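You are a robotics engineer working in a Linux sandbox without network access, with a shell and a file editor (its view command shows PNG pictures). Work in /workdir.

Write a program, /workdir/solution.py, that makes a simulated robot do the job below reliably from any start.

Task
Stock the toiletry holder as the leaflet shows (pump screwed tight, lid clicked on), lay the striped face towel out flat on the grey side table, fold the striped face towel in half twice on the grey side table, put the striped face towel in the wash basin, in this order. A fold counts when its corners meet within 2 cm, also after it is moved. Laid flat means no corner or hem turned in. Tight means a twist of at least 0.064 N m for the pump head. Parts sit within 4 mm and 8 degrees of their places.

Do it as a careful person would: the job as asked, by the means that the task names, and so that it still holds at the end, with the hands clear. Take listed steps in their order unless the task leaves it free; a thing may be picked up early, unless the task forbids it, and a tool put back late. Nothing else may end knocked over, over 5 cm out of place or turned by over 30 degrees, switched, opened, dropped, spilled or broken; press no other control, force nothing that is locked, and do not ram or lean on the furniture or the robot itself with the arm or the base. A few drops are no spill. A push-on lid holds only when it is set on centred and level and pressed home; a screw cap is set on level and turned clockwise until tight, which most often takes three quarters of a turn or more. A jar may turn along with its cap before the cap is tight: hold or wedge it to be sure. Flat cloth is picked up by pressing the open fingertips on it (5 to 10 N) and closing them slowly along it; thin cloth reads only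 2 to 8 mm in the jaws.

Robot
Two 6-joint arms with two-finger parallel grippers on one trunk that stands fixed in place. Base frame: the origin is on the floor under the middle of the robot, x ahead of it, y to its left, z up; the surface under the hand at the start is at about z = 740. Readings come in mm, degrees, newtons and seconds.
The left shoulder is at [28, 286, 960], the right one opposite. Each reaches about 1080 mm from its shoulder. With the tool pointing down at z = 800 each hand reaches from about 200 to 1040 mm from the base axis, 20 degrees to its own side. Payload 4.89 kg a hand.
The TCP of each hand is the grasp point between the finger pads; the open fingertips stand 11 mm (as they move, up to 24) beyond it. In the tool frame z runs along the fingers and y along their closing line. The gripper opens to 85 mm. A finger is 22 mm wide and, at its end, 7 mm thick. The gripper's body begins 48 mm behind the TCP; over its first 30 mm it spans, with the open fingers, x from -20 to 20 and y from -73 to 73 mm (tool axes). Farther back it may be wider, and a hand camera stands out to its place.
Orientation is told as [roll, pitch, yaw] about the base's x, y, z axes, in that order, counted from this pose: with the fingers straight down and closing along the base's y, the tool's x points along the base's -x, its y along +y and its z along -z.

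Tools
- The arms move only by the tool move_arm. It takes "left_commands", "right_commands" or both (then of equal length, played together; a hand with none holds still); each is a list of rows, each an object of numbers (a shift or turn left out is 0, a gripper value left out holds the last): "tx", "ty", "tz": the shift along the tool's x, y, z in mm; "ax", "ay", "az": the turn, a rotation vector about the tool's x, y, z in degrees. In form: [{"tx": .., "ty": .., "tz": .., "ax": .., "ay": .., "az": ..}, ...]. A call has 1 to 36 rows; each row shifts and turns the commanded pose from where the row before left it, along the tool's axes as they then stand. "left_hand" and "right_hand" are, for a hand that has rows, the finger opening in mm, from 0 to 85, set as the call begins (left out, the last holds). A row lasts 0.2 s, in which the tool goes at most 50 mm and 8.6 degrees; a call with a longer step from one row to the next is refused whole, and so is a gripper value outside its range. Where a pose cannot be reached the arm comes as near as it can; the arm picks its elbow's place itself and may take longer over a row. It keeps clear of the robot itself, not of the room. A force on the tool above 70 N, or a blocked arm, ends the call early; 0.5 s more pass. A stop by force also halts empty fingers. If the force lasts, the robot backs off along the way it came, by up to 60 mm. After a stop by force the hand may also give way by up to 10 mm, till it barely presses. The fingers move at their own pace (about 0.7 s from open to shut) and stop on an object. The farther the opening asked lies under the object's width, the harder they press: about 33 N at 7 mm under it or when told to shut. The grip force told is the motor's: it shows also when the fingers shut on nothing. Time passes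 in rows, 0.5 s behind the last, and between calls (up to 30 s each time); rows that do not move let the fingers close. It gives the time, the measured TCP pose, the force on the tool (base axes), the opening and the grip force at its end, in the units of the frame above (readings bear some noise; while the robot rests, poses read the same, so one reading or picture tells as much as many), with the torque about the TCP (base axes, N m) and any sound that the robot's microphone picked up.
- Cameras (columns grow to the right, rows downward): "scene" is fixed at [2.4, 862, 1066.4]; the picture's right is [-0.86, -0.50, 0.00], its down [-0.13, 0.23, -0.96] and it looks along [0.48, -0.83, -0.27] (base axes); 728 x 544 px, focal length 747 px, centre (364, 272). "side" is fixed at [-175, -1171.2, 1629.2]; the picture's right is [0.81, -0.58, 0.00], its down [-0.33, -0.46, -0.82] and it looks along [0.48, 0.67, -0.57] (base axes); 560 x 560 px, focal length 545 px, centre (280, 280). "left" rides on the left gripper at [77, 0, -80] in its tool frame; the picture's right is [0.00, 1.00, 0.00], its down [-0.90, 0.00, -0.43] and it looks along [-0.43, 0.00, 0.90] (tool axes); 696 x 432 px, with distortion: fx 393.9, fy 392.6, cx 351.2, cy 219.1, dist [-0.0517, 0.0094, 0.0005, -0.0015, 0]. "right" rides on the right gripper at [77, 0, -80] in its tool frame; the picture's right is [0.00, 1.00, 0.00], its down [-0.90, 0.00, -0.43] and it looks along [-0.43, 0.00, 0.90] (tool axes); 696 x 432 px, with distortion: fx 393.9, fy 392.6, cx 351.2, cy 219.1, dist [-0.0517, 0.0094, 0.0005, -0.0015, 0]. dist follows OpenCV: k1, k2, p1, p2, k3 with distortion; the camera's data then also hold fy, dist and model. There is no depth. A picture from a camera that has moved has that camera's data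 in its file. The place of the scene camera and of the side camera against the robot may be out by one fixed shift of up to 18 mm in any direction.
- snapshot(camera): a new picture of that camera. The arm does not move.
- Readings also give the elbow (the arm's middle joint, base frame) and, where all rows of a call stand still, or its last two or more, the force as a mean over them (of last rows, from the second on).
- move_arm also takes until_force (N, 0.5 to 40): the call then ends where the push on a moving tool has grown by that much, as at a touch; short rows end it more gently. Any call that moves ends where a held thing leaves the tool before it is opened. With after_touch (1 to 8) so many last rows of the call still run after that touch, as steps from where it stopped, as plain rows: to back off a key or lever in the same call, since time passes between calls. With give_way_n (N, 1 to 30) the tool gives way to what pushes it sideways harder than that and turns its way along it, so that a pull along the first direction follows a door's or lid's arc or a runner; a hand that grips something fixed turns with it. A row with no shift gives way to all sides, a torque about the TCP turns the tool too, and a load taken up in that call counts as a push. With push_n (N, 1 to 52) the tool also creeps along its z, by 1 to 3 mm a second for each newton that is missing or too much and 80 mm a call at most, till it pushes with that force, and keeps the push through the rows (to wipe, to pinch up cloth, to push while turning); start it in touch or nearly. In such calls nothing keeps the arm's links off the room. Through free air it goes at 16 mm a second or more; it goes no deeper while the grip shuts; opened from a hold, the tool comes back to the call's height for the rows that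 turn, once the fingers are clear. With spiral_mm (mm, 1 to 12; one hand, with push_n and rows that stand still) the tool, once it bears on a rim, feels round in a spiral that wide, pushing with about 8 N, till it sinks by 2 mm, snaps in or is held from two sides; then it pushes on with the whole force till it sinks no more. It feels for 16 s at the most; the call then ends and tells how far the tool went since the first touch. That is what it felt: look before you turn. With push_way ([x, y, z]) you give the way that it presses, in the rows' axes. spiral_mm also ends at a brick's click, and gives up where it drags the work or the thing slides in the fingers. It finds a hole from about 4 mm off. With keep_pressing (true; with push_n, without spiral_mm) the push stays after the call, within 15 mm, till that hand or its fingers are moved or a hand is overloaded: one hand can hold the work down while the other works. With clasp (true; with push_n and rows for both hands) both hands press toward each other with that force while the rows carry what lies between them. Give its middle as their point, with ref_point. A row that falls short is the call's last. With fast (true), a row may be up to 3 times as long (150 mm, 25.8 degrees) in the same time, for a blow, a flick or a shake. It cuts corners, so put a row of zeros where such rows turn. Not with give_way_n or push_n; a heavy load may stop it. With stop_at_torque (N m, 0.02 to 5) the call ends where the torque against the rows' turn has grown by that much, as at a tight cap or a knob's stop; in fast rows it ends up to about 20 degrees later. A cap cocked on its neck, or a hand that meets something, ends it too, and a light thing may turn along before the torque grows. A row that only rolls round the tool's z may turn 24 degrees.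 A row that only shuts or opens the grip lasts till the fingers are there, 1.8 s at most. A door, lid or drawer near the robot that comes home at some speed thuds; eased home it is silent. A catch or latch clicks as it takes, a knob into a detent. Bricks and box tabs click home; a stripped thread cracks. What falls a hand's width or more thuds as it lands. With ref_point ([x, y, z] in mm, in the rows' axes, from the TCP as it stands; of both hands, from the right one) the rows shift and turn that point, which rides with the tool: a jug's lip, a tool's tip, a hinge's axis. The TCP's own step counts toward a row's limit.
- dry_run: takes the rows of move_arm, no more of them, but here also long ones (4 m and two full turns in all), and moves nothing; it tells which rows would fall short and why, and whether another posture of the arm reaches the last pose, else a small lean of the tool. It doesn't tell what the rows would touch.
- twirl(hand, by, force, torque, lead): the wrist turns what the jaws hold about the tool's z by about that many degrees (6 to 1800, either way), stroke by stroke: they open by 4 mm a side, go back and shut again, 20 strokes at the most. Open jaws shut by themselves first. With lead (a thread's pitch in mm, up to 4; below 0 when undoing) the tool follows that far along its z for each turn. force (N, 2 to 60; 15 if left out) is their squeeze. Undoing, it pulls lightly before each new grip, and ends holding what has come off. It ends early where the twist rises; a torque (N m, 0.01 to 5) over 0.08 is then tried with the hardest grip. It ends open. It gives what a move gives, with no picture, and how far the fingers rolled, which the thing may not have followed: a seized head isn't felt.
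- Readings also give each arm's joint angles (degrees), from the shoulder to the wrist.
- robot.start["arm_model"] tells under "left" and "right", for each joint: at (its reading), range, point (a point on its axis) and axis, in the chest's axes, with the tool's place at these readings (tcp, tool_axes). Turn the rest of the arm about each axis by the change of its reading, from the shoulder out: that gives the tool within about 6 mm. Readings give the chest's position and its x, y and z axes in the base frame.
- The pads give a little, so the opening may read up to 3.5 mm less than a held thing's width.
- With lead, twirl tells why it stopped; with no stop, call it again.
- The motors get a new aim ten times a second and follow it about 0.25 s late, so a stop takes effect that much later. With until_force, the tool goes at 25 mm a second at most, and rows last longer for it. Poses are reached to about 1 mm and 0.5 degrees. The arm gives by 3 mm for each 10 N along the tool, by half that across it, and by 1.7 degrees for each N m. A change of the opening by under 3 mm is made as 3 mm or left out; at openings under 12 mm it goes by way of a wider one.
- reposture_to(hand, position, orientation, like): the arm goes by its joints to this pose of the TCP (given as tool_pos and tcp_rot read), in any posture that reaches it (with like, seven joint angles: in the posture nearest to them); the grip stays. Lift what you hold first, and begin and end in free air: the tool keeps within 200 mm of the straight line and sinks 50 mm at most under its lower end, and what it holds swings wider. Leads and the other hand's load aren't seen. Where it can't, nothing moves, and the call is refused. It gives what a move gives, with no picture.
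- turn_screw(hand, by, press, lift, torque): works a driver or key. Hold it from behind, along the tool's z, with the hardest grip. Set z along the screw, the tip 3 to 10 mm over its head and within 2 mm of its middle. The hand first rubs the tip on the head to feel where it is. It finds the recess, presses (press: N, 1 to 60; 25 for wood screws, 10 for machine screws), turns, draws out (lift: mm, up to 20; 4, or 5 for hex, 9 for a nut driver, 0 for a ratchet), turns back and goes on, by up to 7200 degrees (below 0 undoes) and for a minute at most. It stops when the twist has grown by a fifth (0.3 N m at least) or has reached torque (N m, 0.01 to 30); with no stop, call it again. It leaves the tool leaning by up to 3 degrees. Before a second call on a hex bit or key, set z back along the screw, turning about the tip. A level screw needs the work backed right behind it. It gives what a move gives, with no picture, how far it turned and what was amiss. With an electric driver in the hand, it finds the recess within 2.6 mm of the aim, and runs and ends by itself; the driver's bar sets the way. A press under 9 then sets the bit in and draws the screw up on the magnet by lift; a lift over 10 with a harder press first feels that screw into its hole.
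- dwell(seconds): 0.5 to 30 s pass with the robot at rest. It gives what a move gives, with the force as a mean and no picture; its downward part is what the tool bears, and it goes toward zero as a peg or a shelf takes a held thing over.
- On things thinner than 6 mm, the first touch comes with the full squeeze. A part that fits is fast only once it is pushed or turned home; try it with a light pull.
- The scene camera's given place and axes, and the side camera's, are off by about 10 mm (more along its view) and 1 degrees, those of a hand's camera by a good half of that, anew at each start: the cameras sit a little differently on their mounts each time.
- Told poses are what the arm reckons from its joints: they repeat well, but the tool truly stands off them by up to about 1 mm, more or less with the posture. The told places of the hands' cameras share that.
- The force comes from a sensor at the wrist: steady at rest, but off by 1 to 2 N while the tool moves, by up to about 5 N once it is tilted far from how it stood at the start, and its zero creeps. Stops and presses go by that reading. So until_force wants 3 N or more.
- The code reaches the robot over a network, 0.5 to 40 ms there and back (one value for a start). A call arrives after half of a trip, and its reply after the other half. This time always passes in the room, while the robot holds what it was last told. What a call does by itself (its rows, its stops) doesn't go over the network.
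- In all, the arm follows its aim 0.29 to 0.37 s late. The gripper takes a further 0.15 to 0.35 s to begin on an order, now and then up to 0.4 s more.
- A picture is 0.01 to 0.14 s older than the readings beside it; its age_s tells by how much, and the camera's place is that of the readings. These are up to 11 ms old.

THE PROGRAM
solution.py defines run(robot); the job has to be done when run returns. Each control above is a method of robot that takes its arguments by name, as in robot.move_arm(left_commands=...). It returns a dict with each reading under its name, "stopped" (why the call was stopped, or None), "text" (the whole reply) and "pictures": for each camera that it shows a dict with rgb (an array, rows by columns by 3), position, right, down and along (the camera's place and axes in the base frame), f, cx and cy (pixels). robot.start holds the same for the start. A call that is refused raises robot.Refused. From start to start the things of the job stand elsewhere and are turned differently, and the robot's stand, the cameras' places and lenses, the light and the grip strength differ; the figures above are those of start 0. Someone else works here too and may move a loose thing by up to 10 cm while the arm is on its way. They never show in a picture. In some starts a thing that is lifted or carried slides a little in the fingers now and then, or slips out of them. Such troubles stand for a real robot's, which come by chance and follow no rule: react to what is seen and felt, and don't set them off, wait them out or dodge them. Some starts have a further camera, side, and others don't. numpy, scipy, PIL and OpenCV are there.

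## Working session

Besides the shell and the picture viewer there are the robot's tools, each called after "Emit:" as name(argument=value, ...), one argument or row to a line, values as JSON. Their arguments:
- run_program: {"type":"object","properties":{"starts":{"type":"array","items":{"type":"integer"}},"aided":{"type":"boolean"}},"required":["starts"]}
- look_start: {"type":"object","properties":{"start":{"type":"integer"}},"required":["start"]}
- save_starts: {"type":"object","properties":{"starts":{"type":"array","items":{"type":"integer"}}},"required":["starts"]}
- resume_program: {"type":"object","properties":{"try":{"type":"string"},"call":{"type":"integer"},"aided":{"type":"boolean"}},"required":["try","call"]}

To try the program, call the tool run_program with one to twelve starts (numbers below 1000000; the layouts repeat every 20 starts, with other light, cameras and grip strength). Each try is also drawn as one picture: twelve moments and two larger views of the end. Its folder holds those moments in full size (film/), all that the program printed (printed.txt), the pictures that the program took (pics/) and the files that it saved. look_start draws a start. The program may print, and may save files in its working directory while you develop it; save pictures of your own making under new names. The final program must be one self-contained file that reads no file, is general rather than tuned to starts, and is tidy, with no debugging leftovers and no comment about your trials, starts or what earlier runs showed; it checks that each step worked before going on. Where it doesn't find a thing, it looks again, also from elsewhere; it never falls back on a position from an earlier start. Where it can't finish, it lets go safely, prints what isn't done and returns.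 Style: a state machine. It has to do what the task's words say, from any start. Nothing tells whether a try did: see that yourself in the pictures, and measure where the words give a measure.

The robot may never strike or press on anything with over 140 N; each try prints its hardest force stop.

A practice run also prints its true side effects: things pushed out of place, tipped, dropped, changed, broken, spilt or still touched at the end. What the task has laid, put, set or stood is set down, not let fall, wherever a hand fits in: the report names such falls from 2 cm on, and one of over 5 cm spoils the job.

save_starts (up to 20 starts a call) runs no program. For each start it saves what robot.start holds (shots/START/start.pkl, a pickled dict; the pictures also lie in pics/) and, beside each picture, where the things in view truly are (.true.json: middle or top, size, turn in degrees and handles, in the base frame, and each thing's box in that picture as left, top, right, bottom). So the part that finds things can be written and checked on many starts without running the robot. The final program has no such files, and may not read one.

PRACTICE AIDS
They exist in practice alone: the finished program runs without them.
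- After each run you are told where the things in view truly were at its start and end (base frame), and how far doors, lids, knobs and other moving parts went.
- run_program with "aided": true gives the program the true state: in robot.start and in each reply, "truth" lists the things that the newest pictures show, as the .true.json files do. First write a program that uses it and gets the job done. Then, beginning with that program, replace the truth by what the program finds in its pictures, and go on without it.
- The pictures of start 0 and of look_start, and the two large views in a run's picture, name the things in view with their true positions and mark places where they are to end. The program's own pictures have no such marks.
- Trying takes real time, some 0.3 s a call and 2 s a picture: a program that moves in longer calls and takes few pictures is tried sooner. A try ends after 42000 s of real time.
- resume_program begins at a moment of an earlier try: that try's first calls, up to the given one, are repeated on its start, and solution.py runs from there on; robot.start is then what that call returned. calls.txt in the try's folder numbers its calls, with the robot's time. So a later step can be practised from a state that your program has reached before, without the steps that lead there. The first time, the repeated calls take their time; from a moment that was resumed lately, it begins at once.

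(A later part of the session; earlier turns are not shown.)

Emit:
run_program(
  starts=[80,81,82,83,84,85,86,87,88,89,90,91],
  aided=false,
)

```text
start 80: the program ran to its end; ended at 905 s after 727 calls; force stops 0; side effects: wc beaker on the floor; picture: runs/034_start80/film.png
truly, at the start (base frame, mm): toiletry holder middle [591.0, 197.0, 763.0], turned 98.0 degrees; body wash bottle middle [424.0, 360.0, 786.0], turned 135.0 degrees; soap dish middle [434.0, 147.0, 755.0], turned -93.0 degrees; guest soap middle [347.0, 311.0, 757.0], turned -93.0 degrees; sipping beaker middle [315.0, 124.0, 781.0], turned 3.0 degrees; pump head middle [396.0, 232.0, 764.0], turned 104.0 degrees; spout lid middle [338.0, 231.0, 761.0], turned -93.0 degrees; striped face towel middle [502.0, -110.0, 763.0], its own corners [[585.0, -27.0, 743.0], [505.0, -152.0, 742.0], [535.0, -220.0, 743.0], [437.0, 30.0, 746.0]], 28% lying open; grey side table top [610.0, -120.0, 740.0], turned -90.0 degrees; basin top [445.0, -445.0, 744.0], turned -93.0 degrees; bed bath leaflet middle [828.0, -127.0, 873.0], turned -94.0 degrees; pump stand middle [438.0, 232.0, 771.0], turned -93.0 degrees; green school t-shirt middle [778.0, 244.0, 772.0], its own corners (two of the hem, then the upper outer ends) [[699.0, 240.0, 741.0], [771.0, 248.0, 741.0], [827.0, 146.0, 741.0], [723.0, 321.0, 741.0]], the middle of its top edge [862.0, 221.0, 745.0], 20% lying open; toiletry board middle [458.0, 225.0, 743.0], turned -93.0 degrees; wash basin middle [445.0, -445.0, 765.0], turned -93.0 degrees
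truly, at the end (base frame, mm): toiletry holder middle [591.0, 199.0, 764.0], turned 100.0 degrees; body wash bottle middle [609.0, 119.0, 794.0], turned 100.0 degrees; soap dish middle [593.0, 195.0, 764.0], turned -80.0 degrees; guest soap middle [593.0, 195.0, 778.0], turned 100.0 degrees; sipping beaker middle [296.0, 116.0, 24.0], turned 115.0 degrees; pump head middle [613.0, 122.0, 824.0], turned 162.0 degrees; spout lid middle [338.0, 231.0, 761.0], turned -93.0 degrees; striped face towel middle [502.0, -110.0, 763.0], its own corners [[585.0, -27.0, 743.0], [505.0, -152.0, 742.0], [535.0, -220.0, 743.0], [437.0, 30.0, 746.0]], 28% lying open; grey side table top [610.0, -120.0, 740.0], turned -90.0 degrees; basin top [445.0, -445.0, 744.0], turned -93.0 degrees; wash basin middle [445.0, -445.0, 765.0], turned -93.0 degrees; pump stand middle [438.0, 233.0, 771.0], turned -93.0 degrees
truly, parts that move: art kit box inner wall turns from 90 (shut) to 0 (open) degrees: -0 at the start, -0 to -0 on the way, -0 at the end; art kit box front wall turns from 90 (shut) to 0 (open) degrees: -0 at the start, -0 to -0 on the way, -0 at the end
take: the fingers met something on the way to the soap
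take: the hand was stopped: stopped in row 4 (left hand): the held thing left the tool; the commanded pose is now the measured one
survey: not found: beaker
survey: not found: beaker
survey: not found: beaker
survey: not found: beaker
survey: not found: beaker
survey: not found: beaker
survey: not found: beaker
survey: not found: beaker
survey: not found: beaker
survey: not found: beaker
survey: not found: beaker
survey: not found: beaker
survey: not found: beaker
Not done: the beaker is not in its place; the lid is not in its place; the lid is not fastened; the towel is not laid out flat; the towel is not folded once; the towel is not folded twice; the towel is not put in the basin.

start 81: the program ran to its end; ended at 568 s after 319 calls; force stops 0; side effects: none; picture: runs/034_start81/film.png
truly, at the start (base frame, mm): toiletry holder middle [510.0, 225.0, 763.0], turned -90.0 degrees; body wash bottle middle [370.0, 323.0, 787.0], turned 42.0 degrees; soap dish middle [390.0, 145.0, 755.0], turned -90.0 degrees; guest soap middle [287.0, 339.0, 757.0], turned -54.0 degrees; sipping beaker middle [260.0, 106.0, 781.0], turned 82.0 degrees; pump head middle [415.0, 254.0, 764.0], turned 8.0 degrees; spout lid middle [290.0, 224.0, 761.0], turned -90.0 degrees; striped face towel middle [466.0, -134.0, 765.0], its own corners [[530.0, -21.0, 743.0], [462.0, -179.0, 742.0], [507.0, -246.0, 743.0], [373.0, -8.0, 746.0]], 28% lying open; grey side table top [560.0, -120.0, 740.0], turned -90.0 degrees; basin top [471.0, -450.0, 744.0], turned -84.0 degrees; wash basin middle [471.0, -450.0, 765.0], turned -84.0 degrees; green school t-shirt middle [728.0, 245.0, 772.0], its own corners (two of the hem, then the upper outer ends) [[649.0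, 240.0, 741.0], [721.0, 248.0, 741.0], [777.0, 146.0, 741.0], [673.0, 322.0, 741.0]], the middle of its top edge [812.0, 222.0, 745.0], 20% lying open; bed bath leaflet middle [784.0, -130.0, 873.0], turned -87.0 degrees; pump stand middle [390.0, 231.0, 771.0], turned -90.0 degrees; toiletry board middle [410.0, 225.0, 743.0], turned -90.0 degrees; spiral notebook middle [745.0, 550.0, 783.0], turned -180.0 degrees
truly, at the end (base frame, mm): toiletry holder middle [510.0, 225.0, 763.0], turned -90.0 degrees; body wash bottle middle [511.0, 305.0, 796.0], turned 0.0 degrees; soap dish middle [368.0, 286.0, 755.0], turned -45.0 degrees; guest soap middle [287.0, 339.0, 757.0], turned -54.0 degrees; sipping beaker middle [260.0, 96.0, 780.0], turned 81.0 degrees; pump head middle [388.0, 157.0, 780.0], turned -1.0 degrees; spout lid middle [290.0, 224.0, 761.0], turned -90.0 degrees; striped face towel middle [466.0, -134.0, 765.0], its own corners [[530.0, -21.0, 743.0], [462.0, -179.0, 742.0], [507.0, -246.0, 743.0], [373.0, -8.0, 746.0]], 28% lying open; grey side table top [560.0, -120.0, 740.0], turned -90.0 degrees; basin top [471.0, -450.0, 744.0], turned -84.0 degrees; wash basin middle [471.0, -450.0, 765.0], turned -84.0 degrees; pump stand middle [390.0, 231.0, 771.0], turned -90.0 degrees
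bring: the hand was stopped: stopped in row 6 (left hand): the held thing left the tool; the commanded pose is now the measured one
bring: the pump met something above its seat
take: there is no way to take the pump
take: the fingers did not close on the pump as planned
take: the pump is not where it was
take: there is no way to take the pump
take: the fingers did not close on the pump as planned
bring: the pump met something above its seat
take: the hand was stopped: stopped in row 4 (left hand): the held thing left the tool; the commanded pose is now the measured one
Not done: the pump is not in its place; the dish is not in its place; the soap is not in its place; the beaker is not in its place; the lid is not in its place; the pump is not fastened; the lid is not fastened; the towel is not laid out flat; the towel is not folded once; the towel is not folded twice; the towel is not put in the basin.

start 82: the program ran to its end; ended at 624 s after 410 calls; force stops 0; side effects: none; picture: runs/034_start82/film.png
truly, at the start (base frame, mm): toiletry holder middle [570.0, 323.0, 763.0], turned -95.0 degrees; body wash bottle middle [471.0, 436.0, 787.0], turned -109.0 degrees; soap dish middle [444.0, 253.0, 755.0], turned -95.0 degrees; guest soap middle [299.0, 435.0, 755.0], turned -22.0 degrees; sipping beaker middle [320.0, 240.0, 781.0], turned -166.0 degrees; pump head middle [437.0, 318.0, 765.0], turned -29.0 degrees; spout lid middle [316.0, 326.0, 761.0], turned -112.0 degrees; striped face towel middle [499.0, -30.0, 765.0], its own corners [[581.0, 46.0, 743.0], [495.0, -81.0, 742.0], [531.0, -145.0, 743.0], [419.0, 98.0, 746.0]], 28% lying open; grey side table top [610.0, -20.0, 740.0], turned -90.0 degrees; basin top [490.0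, -395.0, 744.0], turned -90.0 degrees; pump stand middle [451.0, 339.0, 771.0], turned -95.0 degrees; toiletry board middle [470.0, 331.0, 743.0], turned -95.0 degrees; bed bath leaflet middle [775.0, -18.0, 873.0], turned -85.0 degrees; green school t-shirt middle [778.0, 344.0, 772.0], its own corners (two of the hem, then the upper outer ends) [[699.0, 340.0, 741.0], [771.0, 348.0, 741.0], [827.0, 246.0, 741.0], [723.0, 421.0, 741.0]], the middle of its top edge [862.0, 321.0, 745.0], 20% lying open; wash basin middle [490.0, -395.0, 765.0], turned -90.0 degrees
truly, at the end (base frame, mm): toiletry holder middle [571.0, 324.0, 763.0], turned -95.0 degrees; body wash bottle middle [578.0, 404.0, 796.0], turned 173.0 degrees; soap dish middle [572.0, 329.0, 764.0], turned -95.0 degrees; guest soap middle [572.0, 329.0, 778.0], turned -95.0 degrees; sipping beaker middle [565.0, 251.0, 790.0], turned 129.0 degrees; pump head middle [574.0, 404.0, 826.0], turned -99.0 degrees; spout lid middle [565.0, 251.0, 832.0], turned -131.0 degrees; striped face towel middle [505.0, -389.0, 756.0], its own corners [[602.0, -320.0, 750.0], [601.0, -316.0, 755.0], [595.0, -313.0, 763.0], [585.0, -325.0, 747.0]], 27% lying open; grey side table top [610.0, -20.0, 740.0], turned -90.0 degrees; basin top [489.0, -395.0, 744.0], turned -90.0 degrees; wash basin middle [489.0, -395.0, 765.0], turned -90.0 degrees; pump stand middle [451.0, 339.0, 771.0], turned -94.0 degrees; toiletry board middle [471.0, 331.0, 743.0], turned -95.0 degrees
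seat: the hand was stopped: out of reach
take: the fingers met something on the way to the soap
bring: the hand was stopped: stopped in row 10 (left hand): the held thing left the tool; the commanded pose is now the measured one
The job is done.

start 83: the program ran to its end; ended at 590 s after 385 calls; force stops 0; side effects: none; picture: runs/034_start83/film.png
truly, at the start (base frame, mm): toiletry holder middle [656.0, 205.0, 761.0], turned -93.0 degrees; body wash bottle middle [495.0, 388.0, 787.0], turned -75.0 degrees; soap dish middle [512.0, 211.0, 755.0], turned 76.0 degrees; guest soap middle [357.0, 162.0, 757.0], turned -19.0 degrees; sipping beaker middle [623.0, 374.0, 781.0], turned -122.0 degrees; pump head middle [520.0, 305.0, 758.0], turned -162.0 degrees; spout lid middle [354.0, 286.0, 761.0], turned 141.0 degrees; striped face towel middle [568.0, -63.0, 765.0], its own corners [[642.0, 39.0, 743.0], [569.0, -107.0, 742.0], [618.0, -165.0, 746.0], [507.0, 82.0, 746.0]], 28% lying open; grey side table top [660.0, -70.0, 740.0], turned -90.0 degrees; basin top [511.0, -422.0, 744.0], turned -89.0 degrees; pump stand middle [488.0, 289.0, 771.0], turned -91.0 degrees; toiletry board middle [508.0, 283.0, 743.0], turned -91.0 degrees; bed bath leaflet middle [861.0, -42.0, 873.0], turned -93.0 degrees; green school t-shirt middle [828.0, 295.0, 772.0], its own corners (two of the hem, then the upper outer ends) [[749.0, 290.0, 741.0], [821.0, 298.0, 741.0], [877.0, 196.0, 741.0], [773.0, 372.0, 741.0]], the middle of its top edge [912.0, 272.0, 745.0], 20% lying open; wash basin middle [511.0, -422.0, 765.0], turned -89.0 degrees
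truly, at the end (base frame, mm): toiletry holder middle [657.0, 204.0, 761.0], turned -92.0 degrees; body wash bottle middle [663.0, 284.0, 794.0], turned -93.0 degrees; soap dish middle [658.0, 210.0, 762.0], turned 88.0 degrees; guest soap middle [658.0, 210.0, 776.0], turned 88.0 degrees; sipping beaker middle [657.0, 130.0, 788.0], turned 156.0 degrees; pump head middle [667.0, 288.0, 824.0], turned 161.0 degrees; spout lid middle [661.0, 130.0, 829.0], turned 128.0 degrees; striped face towel middle [525.0, -402.0, 757.0], its own corners [[619.0, -344.0, 750.0], [623.0, -357.0, 769.0], [637.0, -370.0, 760.0], [621.0, -344.0, 760.0]], 26% lying open; grey side table top [660.0, -70.0, 740.0], turned -90.0 degrees; basin top [516.0, -419.0, 744.0], turned -90.0 degrees; wash basin middle [516.0, -419.0, 765.0], turned -90.0 degrees; pump stand middle [488.0, 289.0, 771.0], turned -91.0 degrees; toiletry board middle [508.0, 282.0, 743.0], turned -91.0 degrees
truly, parts that move: art kit box left side turns from 90 (shut) to 0 (open) degrees: 0 at the start, 0 to 0 on the way, 0 at the end
bring: the hand was stopped: stopped in row 8 (left hand): the held thing left the tool; the commanded pose is now the measured one
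spread: the fingers did not catch the cloth
The job is done.

start 84: the program ran to its end; ended at 639 s after 394 calls; force stops 0; side effects: none; picture: runs/034_start84/film.png
truly, at the start (base frame, mm): toiletry holder middle [652.0, 243.0, 763.0], turned 85.0 degrees; body wash bottle middle [565.0, 426.0, 783.0], turned 87.0 degrees; soap dish middle [540.0, 195.0, 755.0], turned -90.0 degrees; guest soap middle [461.0, 386.0, 757.0], turned 12.0 degrees; sipping beaker middle [438.0, 190.0, 781.0], turned -90.0 degrees; pump head middle [517.0, 294.0, 764.0], turned -123.0 degrees; spout lid middle [421.0, 293.0, 761.0], turned 155.0 degrees; striped face towel middle [600.0, -91.0, 764.0], its own corners [[670.0, 15.0, 743.0], [599.0, -142.0, 742.0], [642.0, -201.0, 743.0], [509.0, 37.0, 746.0]], 28% lying open; grey side table top [710.0, -70.0, 740.0], turned -90.0 degrees; basin top [639.0, -430.0, 744.0], turned -85.0 degrees; pump stand middle [540.0, 281.0, 771.0], turned -90.0 degrees; toiletry board middle [560.0, 275.0, 743.0], turned -90.0 degrees; green school t-shirt middle [878.0, 294.0, 772.0], its own corners (two of the hem, then the upper outer ends) [[799.0, 290.0, 741.0], [871.0, 298.0, 741.0], [927.0, 196.0, 741.0], [823.0, 371.0, 741.0]], the middle of its top edge [962.0, 271.0, 745.0], 20% lying open; wash basin middle [639.0, -430.0, 765.0], turned -85.0 degrees; spiral notebook middle [895.0, 600.0, 783.0], turned -180.0 degrees; bed bath leaflet middle [909.0, -73.0, 873.0], turned -88.0 degrees
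truly, at the end (base frame, mm): toiletry holder middle [654.0, 242.0, 764.0], turned 85.0 degrees; body wash bottle middle [649.0, 162.0, 795.0], turned -7.0 degrees; soap dish middle [654.0, 237.0, 764.0], turned -95.0 degrees; guest soap middle [656.0, 236.0, 778.0], turned -95.0 degrees; sipping beaker middle [663.0, 315.0, 791.0], turned -33.0 degrees; pump head middle [653.0, 159.0, 825.0], turned 49.0 degrees; spout lid middle [664.0, 314.0, 833.0], turned 150.0 degrees; striped face towel middle [660.0, -428.0, 757.0], its own corners [[750.0, -359.0, 753.0], [753.0, -362.0, 759.0], [747.0, -354.0, 764.0], [751.0, -360.0, 747.0]], 27% lying open; grey side table top [710.0, -70.0, 740.0], turned -90.0 degrees; basin top [645.0, -431.0, 744.0], turned -90.0 degrees; wash basin middle [645.0, -431.0, 765.0], turned -90.0 degrees; pump stand middle [540.0, 281.0, 771.0], turned -90.0 degrees
truly, parts that move: art kit box front wall turns from 90 (shut) to 0 (open) degrees: -0 at the start, -0 to -0 on the way, -0 at the end
take: the pump is not where it was
take: the beaker is not where it was
The job is done.

start 85: the program ran to its end; ended at 599 s after 391 calls; force stops 0; side effects: none; picture: runs/034_start85/film.png
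truly, at the start (base frame, mm): toiletry holder middle [614.0, 356.0, 763.0], turned 101.0 degrees; body wash bottle middle [505.0, 463.0, 787.0], turned -63.0 degrees; soap dish middle [490.0, 295.0, 755.0], turned -90.0 degrees; guest soap middle [426.0, 485.0, 757.0], turned 171.0 degrees; sipping beaker middle [388.0, 290.0, 781.0], turned -90.0 degrees; pump head middle [484.0, 381.0, 785.0], turned -90.0 degrees; spout lid middle [402.0, 372.0, 761.0], turned -90.0 degrees; striped face towel middle [544.0, 32.0, 765.0], its own corners [[618.0, 129.0, 743.0], [541.0, -15.0, 742.0], [577.0, -83.0, 743.0], [463.0, 169.0, 746.0]], 28% lying open; grey side table top [660.0, 30.0, 740.0], turned -90.0 degrees; basin top [512.0, -315.0, 744.0], turned -79.0 degrees; pump stand middle [490.0, 381.0, 771.0], turned -90.0 degrees; toiletry board middle [510.0, 375.0, 743.0], turned -90.0 degrees; bed bath leaflet middle [890.0, 25.0, 873.0], turned -92.0 degrees; wash basin middle [512.0, -315.0, 765.0], turned -79.0 degrees; green school t-shirt middle [828.0, 394.0, 772.0], its own corners (two of the hem, then the upper outer ends) [[749.0, 390.0, 741.0], [821.0, 398.0, 741.0], [877.0, 296.0, 741.0], [773.0, 471.0, 741.0]], the middle of its top edge [912.0, 371.0, 745.0], 20% lying open
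truly, at the end (base frame, mm): toiletry holder middle [614.0, 356.0, 763.0], turned 101.0 degrees; body wash bottle middle [629.0, 277.0, 796.0], turned -82.0 degrees; soap dish middle [616.0, 351.0, 764.0], turned -79.0 degrees; guest soap middle [616.0, 351.0, 778.0], turned 101.0 degrees; sipping beaker middle [601.0, 429.0, 790.0], turned -123.0 degrees; pump head middle [626.0, 279.0, 826.0], turned -111.0 degrees; spout lid middle [601.0, 429.0, 832.0], turned -86.0 degrees; striped face towel middle [533.0, -306.0, 756.0], its own corners [[627.0, -235.0, 752.0], [628.0, -236.0, 758.0], [623.0, -232.0, 763.0], [614.0, -239.0, 747.0]], 26% lying open; grey side table top [660.0, 30.0, 740.0], turned -90.0 degrees; basin top [520.0, -315.0, 744.0], turned -90.0 degrees; wash basin middle [520.0, -315.0, 765.0], turned -90.0 degrees; pump stand middle [490.0, 381.0, 771.0], turned -90.0 degrees; toiletry board middle [510.0, 375.0, 743.0], turned -90.0 degrees
truly, parts that move: art kit box front wall turns from 90 (shut) to 0 (open) degrees: -0 at the start, -0 to -0 on the way, -0 at the end
bring: the hand was stopped: stopped in row 9 (left hand): the held thing left the tool; the commanded pose is now the measured one
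The job is done.

start 86: the program ran to its end; ended at 572 s after 369 calls; force stops 0; side effects: none; picture: runs/034_start86/film.png
truly, at the start (base frame, mm): toiletry holder middle [610.0, 375.0, 763.0], turned -90.0 degrees; body wash bottle middle [490.0, 455.0, 787.0], turned -90.0 degrees; soap dish middle [490.0, 295.0, 755.0], turned -90.0 degrees; guest soap middle [395.0, 455.0, 757.0], turned -90.0 degrees; sipping beaker middle [388.0, 290.0, 781.0], turned -90.0 degrees; pump head middle [438.0, 391.0, 758.0], turned -67.0 degrees; spout lid middle [347.0, 369.0, 761.0], turned -123.0 degrees; striped face towel middle [536.0, 31.0, 765.0], its own corners [[600.0, 140.0, 743.0], [533.0, -19.0, 742.0], [579.0, -79.0, 743.0], [452.0, 164.0, 746.0]], 28% lying open; grey side table top [660.0, 30.0, 740.0], turned -90.0 degrees; basin top [508.0, -313.0, 744.0], turned -90.0 degrees; bed bath leaflet middle [862.0, 46.0, 873.0], turned -82.0 degrees; pump stand middle [490.0, 381.0, 771.0], turned -90.0 degrees; toiletry board middle [510.0, 375.0, 743.0], turned -90.0 degrees; wash basin middle [508.0, -313.0, 765.0], turned -90.0 degrees
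truly, at the end (base frame, mm): toiletry holder middle [609.0, 375.0, 763.0], turned -91.0 degrees; body wash bottle middle [611.0, 456.0, 796.0], turned -93.0 degrees; soap dish middle [610.0, 381.0, 764.0], turned 89.0 degrees; guest soap middle [610.0, 382.0, 778.0], turned -91.0 degrees; sipping beaker middle [608.0, 301.0, 790.0], turned -135.0 degrees; pump head middle [610.0, 459.0, 826.0], turned -170.0 degrees; spout lid middle [608.0, 301.0, 832.0], turned -146.0 degrees; striped face towel middle [491.0, -321.0, 757.0], its own corners [[404.0, -388.0, 753.0], [398.0, -385.0, 757.0], [399.0, -387.0, 762.0], [400.0, -389.0, 747.0]], 26% lying open; grey side table top [660.0, 30.0, 740.0], turned -90.0 degrees; basin top [507.0, -313.0, 744.0], turned -90.0 degrees; wash basin middle [507.0, -313.0, 765.0], turned -90.0 degrees; pump stand middle [490.0, 381.0, 771.0], turned -90.0 degrees; toiletry board middle [510.0, 375.0, 743.0], turned -90.0 degrees
The job is done.

start 87: the program ran to its end; ended at 659 s after 411 calls; force stops 0; side effects: none; picture: runs/034_start87/film.png
truly, at the start (base frame, mm): toiletry holder middle [603.0, 314.0, 762.0], turned 83.0 degrees; body wash bottle middle [478.0, 372.0, 787.0], turned -170.0 degrees; soap dish middle [490.0, 195.0, 755.0], turned -90.0 degrees; guest soap middle [378.0, 392.0, 757.0], turned -84.0 degrees; sipping beaker middle [337.0, 178.0, 779.0], turned 29.0 degrees; pump head middle [464.0, 285.0, 765.0], turned 145.0 degrees; spout lid middle [402.0, 275.0, 761.0], turned -176.0 degrees; striped face towel middle [532.0, -88.0, 765.0], its own corners [[589.0, 22.0, 743.0], [528.0, -136.0, 742.0], [576.0, -199.0, 743.0], [443.0, 38.0, 746.0]], 28% lying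 open; grey side table top [660.0, -70.0, 740.0], turned -90.0 degrees; basin top [563.0, -417.0, 744.0], turned -95.0 degrees; pump stand middle [490.0, 281.0, 771.0], turned -90.0 degrees; toiletry board middle [510.0, 275.0, 743.0], turned -90.0 degrees; wash basin middle [563.0, -417.0, 765.0], turned -95.0 degrees; bed bath leaflet middle [879.0, -57.0, 873.0], turned -89.0 degrees; green school t-shirt middle [828.0, 294.0, 772.0], its own corners (two of the hem, then the upper outer ends) [[749.0, 290.0, 741.0], [821.0, 298.0, 741.0], [877.0, 196.0, 741.0], [773.0, 371.0, 741.0]], the middle of its top edge [912.0, 271.0, 745.0], 20% lying open
truly, at the end (base frame, mm): toiletry holder middle [605.0, 316.0, 762.0], turned 83.0 degrees; body wash bottle middle [596.0, 237.0, 796.0], turned 171.0 degrees; soap dish middle [604.0, 312.0, 763.0], turned -97.0 degrees; guest soap middle [605.0, 314.0, 776.0], turned -97.0 degrees; sipping beaker middle [615.0, 390.0, 787.0], turned 3.0 degrees; pump head middle [597.0, 241.0, 826.0], turned 169.0 degrees; spout lid middle [615.0, 391.0, 829.0], turned -154.0 degrees; striped face towel middle [576.0, -404.0, 757.0], its own corners [[675.0, -336.0, 756.0], [663.0, -339.0, 761.0], [659.0, -332.0, 769.0], [667.0, -338.0, 749.0]], 28% lying open; grey side table top [660.0, -70.0, 740.0], turned -90.0 degrees; basin top [558.0, -410.0, 744.0], turned -90.0 degrees; wash basin middle [558.0, -410.0, 765.0], turned -90.0 degrees; pump stand middle [491.0, 282.0, 771.0], turned -90.0 degrees; toiletry board middle [511.0, 276.0, 743.0], turned -90.0 degrees
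bring: the hand was stopped: stopped in row 12 (left hand): the held thing left the tool; the commanded pose is now the measured one
bring: the hand was stopped: stopped in row 10 (left hand): the held thing left the tool; the commanded pose is now the measured one
take: the lid is not where it was
take: the hand was stopped: stopped in row 4 (left hand): the held thing left the tool; the commanded pose is now the measured one
spread: the fingers did not catch the cloth
The job is done.

start 88: the program ran to its end; ended at 548 s after 346 calls; force stops 0; side effects: none; picture: runs/034_start88/film.png
truly, at the start (base frame, mm): toiletry holder middle [613.0, 282.0, 763.0], turned -88.0 degrees; body wash bottle middle [517.0, 375.0, 787.0], turned 35.0 degrees; soap dish middle [495.0, 198.0, 755.0], turned -88.0 degrees; guest soap middle [401.0, 383.0, 757.0], turned 13.0 degrees; sipping beaker middle [396.0, 145.0, 779.0], turned 19.0 degrees; pump head middle [526.0, 290.0, 758.0], turned 113.0 degrees; spout lid middle [393.0, 274.0, 761.0], turned -88.0 degrees; striped face towel middle [541.0, -73.0, 765.0], its own corners [[612.0, 32.0, 743.0], [535.0, -119.0, 742.0], [580.0, -183.0, 743.0], [452.0, 58.0, 746.0]], 27% lying open; grey side table top [660.0, -70.0, 740.0], turned -90.0 degrees; basin top [525.0, -393.0, 744.0], turned -80.0 degrees; pump stand middle [493.0, 284.0, 771.0], turned -88.0 degrees; toiletry board middle [513.0, 279.0, 743.0], turned -88.0 degrees; green school t-shirt middle [828.0, 294.0, 772.0], its own corners (two of the hem, then the upper outer ends) [[749.0, 290.0, 741.0], [821.0, 298.0, 741.0], [877.0, 196.0, 741.0], [773.0, 371.0, 741.0]], the middle of its top edge [912.0, 271.0, 745.0],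 20% lying open; wash basin middle [525.0, -393.0, 765.0], turned -80.0 degrees; bed bath leaflet middle [889.0, -51.0, 873.0], turned -90.0 degrees; spiral notebook middle [845.0, 600.0, 783.0], turned -180.0 degrees
truly, at the end (base frame, mm): toiletry holder middle [612.0, 283.0, 763.0], turned -88.0 degrees; body wash bottle middle [608.0, 363.0, 796.0], turned 0.0 degrees; soap dish middle [612.0, 287.0, 764.0], turned -88.0 degrees; guest soap middle [612.0, 286.0, 778.0], turned -87.0 degrees; sipping beaker middle [615.0, 208.0, 790.0], turned 16.0 degrees; pump head middle [609.0, 366.0, 826.0], turned 166.0 degrees; spout lid middle [615.0, 208.0, 832.0], turned -99.0 degrees; striped face towel middle [554.0, -395.0, 757.0], its own corners [[643.0, -325.0, 753.0], [641.0, -323.0, 759.0], [638.0, -319.0, 765.0], [642.0, -324.0, 747.0]], 27% lying open; grey side table top [660.0, -70.0, 740.0], turned -90.0 degrees; basin top [534.0, -394.0, 744.0], turned -90.0 degrees; wash basin middle [534.0, -394.0, 765.0], turned -90.0 degrees; pump stand middle [492.0, 284.0, 771.0], turned -88.0 degrees; toiletry board middle [513.0, 279.0, 743.0], turned -88.0 degrees
The job is done.

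start 89: the program ran to its end; ended at 517 s after 334 calls; force stops 0; side effects: none; picture: runs/034_start89/film.png
truly, at the start (base frame, mm): toiletry holder middle [639.0, 381.0, 763.0], turned -88.0 degrees; body wash bottle middle [468.0, 482.0, 787.0], turned -178.0 degrees; soap dish middle [522.0, 296.0, 755.0], turned -88.0 degrees; guest soap middle [379.0, 463.0, 757.0], turned 21.0 degrees; sipping beaker middle [383.0, 289.0, 781.0], turned 29.0 degrees; pump head middle [552.0, 361.0, 760.0], turned -22.0 degrees; spout lid middle [419.0, 370.0, 761.0], turned -88.0 degrees; striped face towel middle [563.0, -5.0, 765.0], its own corners [[621.0, 105.0, 743.0], [559.0, -53.0, 742.0], [606.0, -117.0, 743.0], [475.0, 127.0, 746.0]], 28% lying open; grey side table top [660.0, 30.0, 740.0], turned -90.0 degrees; basin top [565.0, -317.0, 744.0], turned -85.0 degrees; bed bath leaflet middle [845.0, 36.0, 873.0], turned -85.0 degrees; pump stand middle [519.0, 381.0, 771.0], turned -88.0 degrees; toiletry board middle [539.0, 376.0, 743.0], turned -88.0 degrees; wash basin middle [565.0, -317.0, 765.0], turned -85.0 degrees; green school t-shirt middle [828.0, 395.0, 772.0], its own corners (two of the hem, then the upper outer ends) [[749.0, 390.0, 741.0], [821.0, 398.0, 741.0], [877.0, 296.0, 741.0], [773.0, 472.0, 741.0]], the middle of its top edge [912.0, 372.0, 745.0], 20% lying open
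truly, at the end (base frame, mm): toiletry holder middle [636.0, 381.0, 763.0], turned -90.0 degrees; body wash bottle middle [636.0, 461.0, 796.0], turned 88.0 degrees; soap dish middle [636.0, 385.0, 764.0], turned -90.0 degrees; guest soap middle [637.0, 385.0, 778.0], turned 90.0 degrees; sipping beaker middle [635.0, 306.0, 790.0], turned -22.0 degrees; pump head middle [639.0, 459.0, 826.0], turned 61.0 degrees; spout lid middle [635.0, 306.0, 832.0], turned -102.0 degrees; striped face towel middle [555.0, -318.0, 757.0], its own corners [[468.0, -391.0, 754.0], [468.0, -392.0, 760.0], [471.0, -398.0, 766.0], [470.0, -395.0, 748.0]], 27% lying open; grey side table top [660.0, 30.0, 740.0], turned -90.0 degrees; basin top [571.0, -316.0, 744.0], turned -90.0 degrees; wash basin middle [571.0, -316.0, 765.0], turned -90.0 degrees; pump stand middle [519.0, 382.0, 771.0], turned -88.0 degrees; toiletry board middle [539.0, 377.0, 743.0], turned -88.0 degrees
truly, parts that move: art kit box front wall turns from 90 (shut) to 0 (open) degrees: -0 at the start, -0 to -0 on the way, -0 at the end
The job is done.

start 90: the program ran to its end; ended at 554 s after 353 calls; force stops 0; side effects: none; picture: runs/034_start90/film.png
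truly, at the start (base frame, mm): toiletry holder middle [621.0, 374.0, 763.0], turned -91.0 degrees; body wash bottle middle [503.0, 456.0, 787.0], turned -91.0 degrees; soap dish middle [500.0, 296.0, 755.0], turned -91.0 degrees; guest soap middle [378.0, 482.0, 757.0], turned -31.0 degrees; sipping beaker middle [397.0, 294.0, 781.0], turned -91.0 degrees; pump head middle [496.0, 383.0, 785.0], turned -91.0 degrees; spout lid middle [401.0, 378.0, 761.0], turned -91.0 degrees; striped face towel middle [572.0, 49.0, 765.0], its own corners [[648.0, 151.0, 743.0], [577.0, 1.0, 742.0], [601.0, -61.0, 743.0], [505.0, 197.0, 746.0]], 28% lying open; grey side table top [660.0, 30.0, 740.0], turned -90.0 degrees; basin top [553.0, -306.0, 744.0], turned -95.0 degrees; pump stand middle [501.0, 382.0, 771.0], turned -91.0 degrees; toiletry board middle [521.0, 376.0, 743.0], turned -91.0 degrees; wash basin middle [553.0, -306.0, 765.0], turned -95.0 degrees; bed bath leaflet middle [855.0, 39.0, 873.0], turned -96.0 degrees
truly, at the end (base frame, mm): toiletry holder middle [621.0, 374.0, 763.0], turned -91.0 degrees; body wash bottle middle [623.0, 454.0, 796.0], turned -93.0 degrees; soap dish middle [622.0, 380.0, 764.0], turned -91.0 degrees; guest soap middle [622.0, 380.0, 778.0], turned -91.0 degrees; sipping beaker middle [621.0, 301.0, 790.0], turned -147.0 degrees; pump head middle [619.0, 454.0, 826.0], turned -92.0 degrees; spout lid middle [621.0, 301.0, 832.0], turned -110.0 degrees; striped face towel middle [532.0, -309.0, 757.0], its own corners [[441.0, -378.0, 753.0], [438.0, -376.0, 761.0], [442.0, -379.0, 765.0], [438.0, -379.0, 748.0]], 27% lying open; grey side table top [660.0, 30.0, 740.0], turned -90.0 degrees; basin top [547.0, -305.0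, 744.0], turned -90.0 degrees; wash basin middle [547.0, -305.0, 765.0], turned -90.0 degrees; pump stand middle [501.0, 383.0, 771.0], turned -91.0 degrees; toiletry board middle [521.0, 376.0, 743.0], turned -91.0 degrees
truly, parts that move: art kit box right front ear turns from 90 (shut) to 0 (open) degrees: -0 at the start, -0 to -0 on the way, -0 at the end
The job is done.

start 91: the program ran to its end; ended at 605 s after 395 calls; force stops 0; side effects: none; picture: runs/034_start91/film.png
truly, at the start (base frame, mm): toiletry holder middle [539.0, 253.0, 762.0], turned 76.0 degrees; body wash bottle middle [426.0, 420.0, 787.0], turned 72.0 degrees; soap dish middle [386.0, 249.0, 755.0], turned -92.0 degrees; guest soap middle [266.0, 419.0, 757.0], turned 142.0 degrees; sipping beaker middle [534.0, 433.0, 781.0], turned 37.0 degrees; pump head middle [417.0, 313.0, 758.0], turned -48.0 degrees; spout lid middle [318.0, 324.0, 761.0], turned 167.0 degrees; striped face towel middle [466.0, -34.0, 765.0], its own corners [[530.0, 79.0, 743.0], [462.0, -80.0, 742.0], [507.0, -146.0, 743.0], [373.0, 92.0, 746.0]], 28% lying open; grey side table top [560.0, -20.0, 740.0], turned -90.0 degrees; basin top [405.0, -347.0, 744.0], turned -91.0 degrees; bed bath leaflet middle [773.0, -10.0, 873.0], turned -93.0 degrees; green school t-shirt middle [728.0, 344.0, 772.0], its own corners (two of the hem, then the upper outer ends) [[649.0, 340.0, 741.0], [721.0, 348.0, 741.0], [777.0, 246.0, 741.0], [673.0, 421.0, 741.0]], the middle of its top edge [812.0, 321.0, 745.0], 20% lying open; pump stand middle [388.0, 335.0, 771.0], turned -92.0 degrees; toiletry board middle [408.0, 328.0, 743.0], turned -92.0 degrees; spiral notebook middle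 [745.0, 650.0, 783.0], turned -180.0 degrees; wash basin middle [405.0, -347.0, 765.0], turned -91.0 degrees
truly, at the end (base frame, mm): toiletry holder middle [543.0, 254.0, 762.0], turned 73.0 degrees; body wash bottle middle [519.0, 176.0, 793.0], turned -19.0 degrees; soap dish middle [541.0, 250.0, 762.0], turned -107.0 degrees; guest soap middle [541.0, 249.0, 776.0], turned -107.0 degrees; sipping beaker middle [565.0, 323.0, 789.0], turned 8.0 degrees; pump head middle [521.0, 180.0, 823.0], turned 159.0 degrees; spout lid middle [565.0, 323.0, 831.0], turned 174.0 degrees; striped face towel middle [414.0, -326.0, 756.0], its own corners [[506.0, -262.0, 747.0], [510.0, -272.0, 765.0], [519.0, -276.0, 757.0], [519.0, -266.0, 754.0]], 26% lying open; grey side table top [560.0, -20.0, 740.0], turned -90.0 degrees; basin top [404.0, -347.0, 744.0], turned -90.0 degrees; wash basin middle [404.0, -347.0, 765.0], turned -90.0 degrees; pump stand middle [388.0, 335.0, 771.0], turned -92.0 degrees; toiletry board middle [408.0, 328.0, 743.0], turned -92.0 degrees
truly, parts that move: art kit box inner wall turns from 90 (shut) to 0 (open) degrees: -0 at the start, -0 to -0 on the way, -0 at the end; art kit box front wall turns from 90 (shut) to 0 (open) degrees: -0 at the start, -0 to -0 on the way, -0 at the end; art kit box back wall turns from 90 (shut) to 0 (open) degrees: -0 at the start, -0 to -0 on the way, -0 at the end
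The job is done.
```

```bash
cd /workdir; grep -n "" runs/034_start80/notes.txt | sed -n '/== take soap/,$p' | tail -n +1 | awk '/== take beaker/{f=1} f' | head -30; cat lg.py
```

```text
141:== take beaker 197 323.0
142:plan beaker 0.1 True 47 67 0 5
143:  confirm beaker 0.54 0.71 0.3 [-0.2 -0.  -0. ] [ 0.  -0.   0.7]
144:  grip 45.6 31.4 [-0.6  0.5  0.3] [-0.54  0.47 -0.1 ]
145:!! the hand was stopped: stopped in row 4 (left hand): the held thing left the tool; the commanded pose is now the measured one
146:== recover beaker 203 334.1
147:== survey beaker 205 336.7
148:  track holder 0.45 0.69 [ 0.   0.2 -0. ]
149:  track lid 0.63 0.94 [0.1 0.  0.2]
150:  sits soap 0.65 0.68 0.6 0.91
151:  sits pump 0.3 0.3 0.7 0.99
152:  find beaker 0.0
153:  track beaker 0.18 0.01 [ -2.8   6.5 -10.1]
154:  find beaker 0.0
155:  track beaker 0.12 0.01 [-8.8 -1.2 -0.6]
156:  find beaker 0.0
157:  track beaker 0.11 0.02 [-6.1  0.8 -3.6]
158:  find beaker 0.0
159:  track beaker 0.18 0.01 [ 0.5  0.7 -8.1]
160:  find beaker 0.0
161:  track beaker -1.0 0 False
162:!! not found: beaker
163:== recover beaker 246 381.1
164:== survey beaker 246 381.1
165:  track holder 0.44 0.73 [ 0.4 -0.1 -0. ]
166:  track lid 0.65 0.94 [ 0.1 -0.1 -0.1]
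167:  sits soap 0.67 0.67 0.8 0.94
168:  sits pump 0.32 0.31 1.2 0.98
169:  find beaker 0.0
170:  track beaker 0.18 0.01 [ -3.6   6.4 -10.4]
import json,sys,re
# lg.py run a b : brief log of calls a..b
L=[json.loads(l) for l in open(f'/workdir/runs/{sys.argv[1]}/log.jsonl')]
for d in L[int(sys.argv[2]):int(sys.argv[3])+1]:
    r=d['reply'];a={k:(len(v) if k.endswith('commands') else v) for k,v in d['args'].items() if k!='push_way'}
    if d['name']=='snapshot':
        print(d['n'],'snap',[(t['name'][-6:],t['centre'],t.get('tilt')) for t in r.get('truth',[]) if any(k in t['name'] for k in sys.argv[4:])]);continue
    h='right' if 'right_commands' in a and 'left_commands' not in a else 'left'
    extra=[l for l in r['text'].split('\n') if not re.match(r'(time|left_|right_|chest|left joints|right joints|truth)',l)]
    print(d['n'],str(a).replace("'",'').replace('_commands',''),r[h+'_tool_pos'],r[h+'_ft_force'],r[h+'_grip_width'],' '.join(extra)[:170])
```

View /workdir/runs/034_start80/film.png

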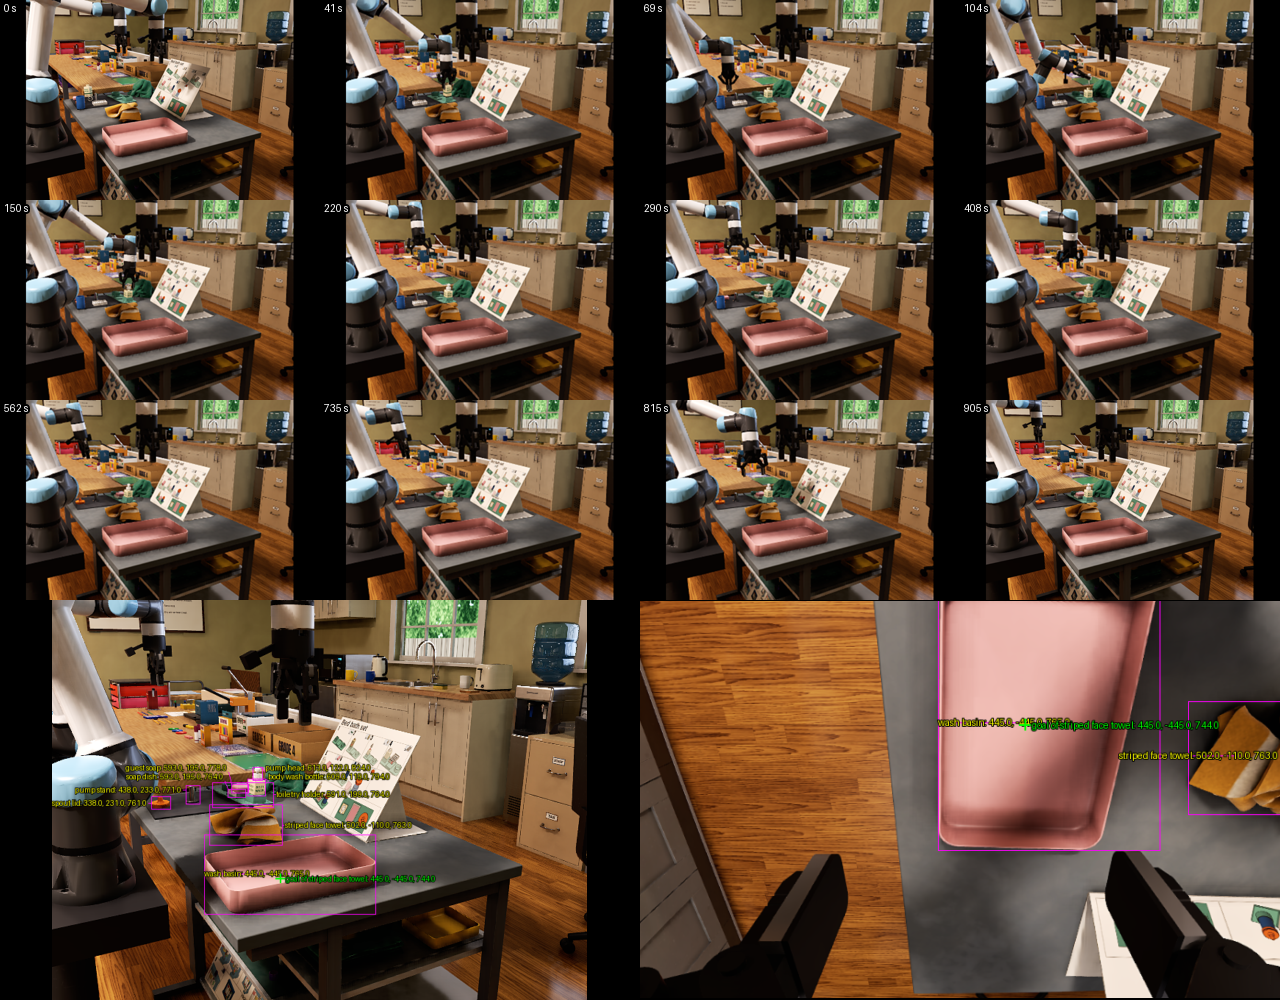

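```bash
cd /workdir && python lg.py 034_start80 197 208; ls runs/034_start80/pics | sed -n 60,90p | tr '\n' ' '; echo; cat runs/034_start81/notes.txt | grep -v -E "track (holder|lid|soap|beaker|dish)" | cut -c1-170 | head -150
```

```text
197 snap []
198 {left: 15, fast: True, left_hand: 67.0} [314.9, 123.4, 866.0] [-0.4, 0.6, 0.0] 66.7 
199 snap []
200 {left: 1} [315.8, 123.9, 841.1] [-0.4, 0.4, 0.3] 66.7 
201 {left: 7, until_force: 6} [315.3, 122.9, 810.8] [-0.6, 0.5, 0.3] 66.7 
202 {left: 1, left_hand: 39.0} [315.2, 122.9, 810.9] [-0.6, 0.5, 0.3] 45.6 
203 {left: 4} [315.1, 123.2, 866.2] [-0.3, 0.6, -0.2] 36.7 stopped in row 4 (left hand): the held thing left the tool; the commanded pose is now the measured one
204 {left: 1, left_hand: 48.7} [315.1, 123.2, 866.2] [-0.4, 0.4, -0.2] 48.8 heard: thud
205 {left: 3} [315.6, 123.0, 911.2] [-0.2, 0.0, -0.4] 48.8 
206 {left: 2} [315.2, 123.2, 959.8] [-0.1, 0.5, 0.0] 48.8 
207 {left: 6, fast: True, left_hand: 85.0} [464.6, 197.2, 1041.6] [-0.5, 0.0, -0.3] 84.6 
208 snap []
100_left.png 103_left.json 103_left.png 138_left.json 138_left.png 141_left.json 141_left.png 143_left.json 143_left.png 145_left.json 145_left.png 147_left.json 147_left.png 161_left.json 161_left.png 163_left.json 163_left.png 165_left.json 165_left.png 167_left.json 167_left.png 169_left.json 169_left.png 176_left.json 176_left.png 185_left.json 185_left.png 187_left.json 187_left.png 189_left.json 189_left.png 
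== map_table None 0 0.0
  find holder 0.59
  find beaker 0.65
  find soap 0.79
  find lid 0.66
  find dish 0.58
  find bottle 0.61
  find pump 0.54
mapped 8 []
== take bottle 18 19.7
plan bottle 0.1 True 40 60 0 0
  confirm bottle 0.68 0.91 0.6 [-0.6  0.1  0. ] [ 0.  -0.   0.2]
  grip 38.8 19.2 [-0.9  0.8 -0.1] [ 0.27 -0.26 -0.72]
== bring bottle 24 35.0
  hold 0.62 38.8
  confirm holder 0.68 0.91 0.8 [-0.7  0.3  0. ] [ 0. -0. -0.]
== seat bottle 27 39.0
  seat True 0.8 [-0.1  0.9  1.1]
== survey bottle 30 45.6
  track pump 0.57 0.87 [-0.1  0.  -0.2]
  sits bottle 0.49 0.5 0.9 0.76
== take pump 39 54.6
shift pump 4.9 6 [432.27 304.75 765.03] 90
plan pump inf False 6 16 15 15
  confirm pump 0.6 0.61 0.3 [-0.  -0.3 -0. ] [-0. -0.  0.]
  grip 4.9 22.3 [0.3 1.3 0.3] [ 0.3   0.38 -0.77]
== put_aside pump 45 65.6
  hold -1.0 4.9
== survey pump 51 76.2
  track pump 0.59 0.82 [-0.5  0.3  0.8]
  sits bottle 0.47 0.48 0.8 0.75
== take pump 60 85.4
plan pump 11.1 True 29 39 44 65
  confirm pump 0.58 0.93 0.5 [-0.5  0.3 -0. ] [-0.1 -0.   0. ]
  grip 28.7 19.1 [ 0.5  2.4 -0.3] [-0.17 -0.19  0.51]
== bring pump 66 107.3
!! the hand was stopped: stopped in row 6 (left hand): the held thing left the tool; the commanded pose is now the measured one
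== recover pump 67 109.0
== survey pump 69 111.4
  sits bottle 0.48 0.49 1.0 0.76
  find pump 0.32
== take pump 78 120.2
plan pump 1.0 True 29 49 24 0
  confirm pump 0.35 0.79 1.1 [-0.6  0.2 -0. ] [ 0.6  2.1 -5. ]
  grip 29.0 19.4 [0.3 1.  3. ] [-0.09  0.11 -0.62]
== bring pump 84 139.4
  hold 0.25 29.0
    moved? 0.26 [ 0. -0.  0.] [-0.   0.1  0.8]
  confirm bottle 0.55 0.63 0.2 [-0.1  0.   0. ] [ 0.  -0.   0.5]
!! the pump met something above its seat
== recover pump 87 144.8
== survey pump 93 154.3
  track pump 0.18 0.64 [-6.  -2.  -8.7]
  sits bottle 0.5 0.5 0.8 0.75
  find pump 0.19
  track pump 0.14 0.62 [ 9.9  3.2 -2.4]
  find pump 0.22
  track pump 0.15 0.51 [ 8.1  5.3 -6.1]
  find pump 0.16
  track pump 0.21 0.39 [-6.5  3.3 -7.5]
  find pump 0.29
== take pump 126 212.2
!! there is no way to take the pump
== recover pump 126 212.2
== survey pump 126 212.2
  sits bottle 0.49 0.5 0.7 0.75
  find pump 0.24
  track pump 0.14 0.65 [ 0.3  5.8 -8.4]
  find pump 0.45
== take pump 142 247.0
shift pump 3.5 6 [366.42 283.28 768.58] 90
plan pump inf False 6 26 13 13
  confirm pump 0.51 0.03 0.3 [-0.1 -0.3 -0. ] [-0.1 -0.1 -0.1]
  grip 0.0 19.8 [0.8 1.5 0.6] [-0.06 -0.02  0.55]
!! the fingers did not close on the pump as planned
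== recover pump 147 261.7
== survey pump 149 264.1
  sits bottle 0.48 0.48 0.7 0.75
  find pump 0.22
  track pump 0.13 0.62 [ 0.2  5.7 -4.2]
  find pump 0.23
  track pump 0.15 0.5 [ 8.1  5.4 -6.8]
  find pump 0.23
  track pump 0.16 0.31 [ 4.1 -1.8 -1.6]
  find pump 0.53
== take pump 182 320.8
shift pump 6.6 6 [432.18 304.72 763.89] 90
plan pump inf False 6 26 3 3
  confirm pump 0.06 0.22 4.0 [-0.4 -4.9  0. ] [-0.2 -0.   0. ]
!! the pump is not where it was
== recover pump 184 333.6
== survey pump 186 336.1
  track pump 0.24 0.67 [4.9 2.1 4. ]
  sits bottle 0.49 0.49 0.7 0.76
  find pump 0.23
  track pump 0.15 0.61 [-1.4  4.  -5.2]
  find pump 0.23
  track pump 0.14 0.51 [ 8.3  5.3 -7.4]
  find pump 0.26
== take pump 211 377.7
shift dish 1.4 52 [368.76 285.67 746.39] 0
plan dish inf False 52 72 77 10
  confirm dish 0.62 0.9 0.2 [-0.1 -0.2 -0. ] [-0.   0.  -0.1]
  grip 52.1 19.8 [-0.4  1.1  0.4] [-0.45  0.84  0.32]
== put_aside dish 217 394.9
  hold 0.66 52.1
== survey dish 223 403.4
  track pump 0.01 0.01 [-0.3  3.6  2.2]
  sits bottle 0.51 0.52 0.7 0.77
  find pump 0.25
== take pump 232 412.6
shift pump 3.4 29 [388.99 146.1  780.25] 90
plan pump inf False 29 49 10 10
  confirm pump 0.22 0.64 0.8 [-0.8 -0.5  0. ] [-0.  -1.   0.5]
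  grip 29.0 19.6 [1.4 1.5 0.9] [-0.12 -0.54 -0.84]
== put_aside pump 238 431.6
  hold 0.24 29.0
    moved? 0.23 [0. 0. 0.] [-0.  -0.1  1.1]
== survey pump 244 440.3
  track pump 0.15 0.69 [ 0.8 -0.9 -0. ]
  sits bottle 0.49 0.49 0.7 0.76
  find pump 0.35
== take pump 253 449.5
!! there is no way to take the pump
== recover pump 253 449.5
== survey pump 253 449.5
  sits bottle 0.51 0.53 0.8 0.76
  find pump 0.27
== take pump 261 463.2
shift pump 5.0 6 [386.14 145.34 773.45] 90
plan pump inf False 6 26 6 6
  confirm pump 0.05 0.53 5.0 [-2.9 -4.8  0. ] [ 0.9 -0.8  0.5]
  grip 0.0 19.9 [0.7 0.8 0.8] [ 0.22  0.69 -0.27]
!! the fingers did not close on the pump as planned
== recover pump 266 479.6
== survey pump 268 482.2
  sits bottle 0.51 0.53 0.7 0.75
  find pump 0.35
== take pump 277 491.7
plan pump 0.5 True 29 49 2 0
  confirm pump 0.38 0.74 0.2 [-0.2 -0.1  0. ] [-0.   0.   0.5]
  grip 29.0 19.2 [0.7 0.5 1.1] [-0.57 -0.77  0.48]
== bring pump 283 511.0
  hold 0.26 29.0
    moved? 0.27 [-0.   0.1 -0. ] [-0.  -0.  -0.9]
  confirm bottle 0.56 0.72 0.7 [-0.2  0.2  0. ] [-0.  -0.  -1.8]
!! the pump met something above its seat
== recover pump 286 516.2
== survey pump 292 525.2
  track pump 0.35 0.85 [ 0.5 -0.4 -0.1]
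```

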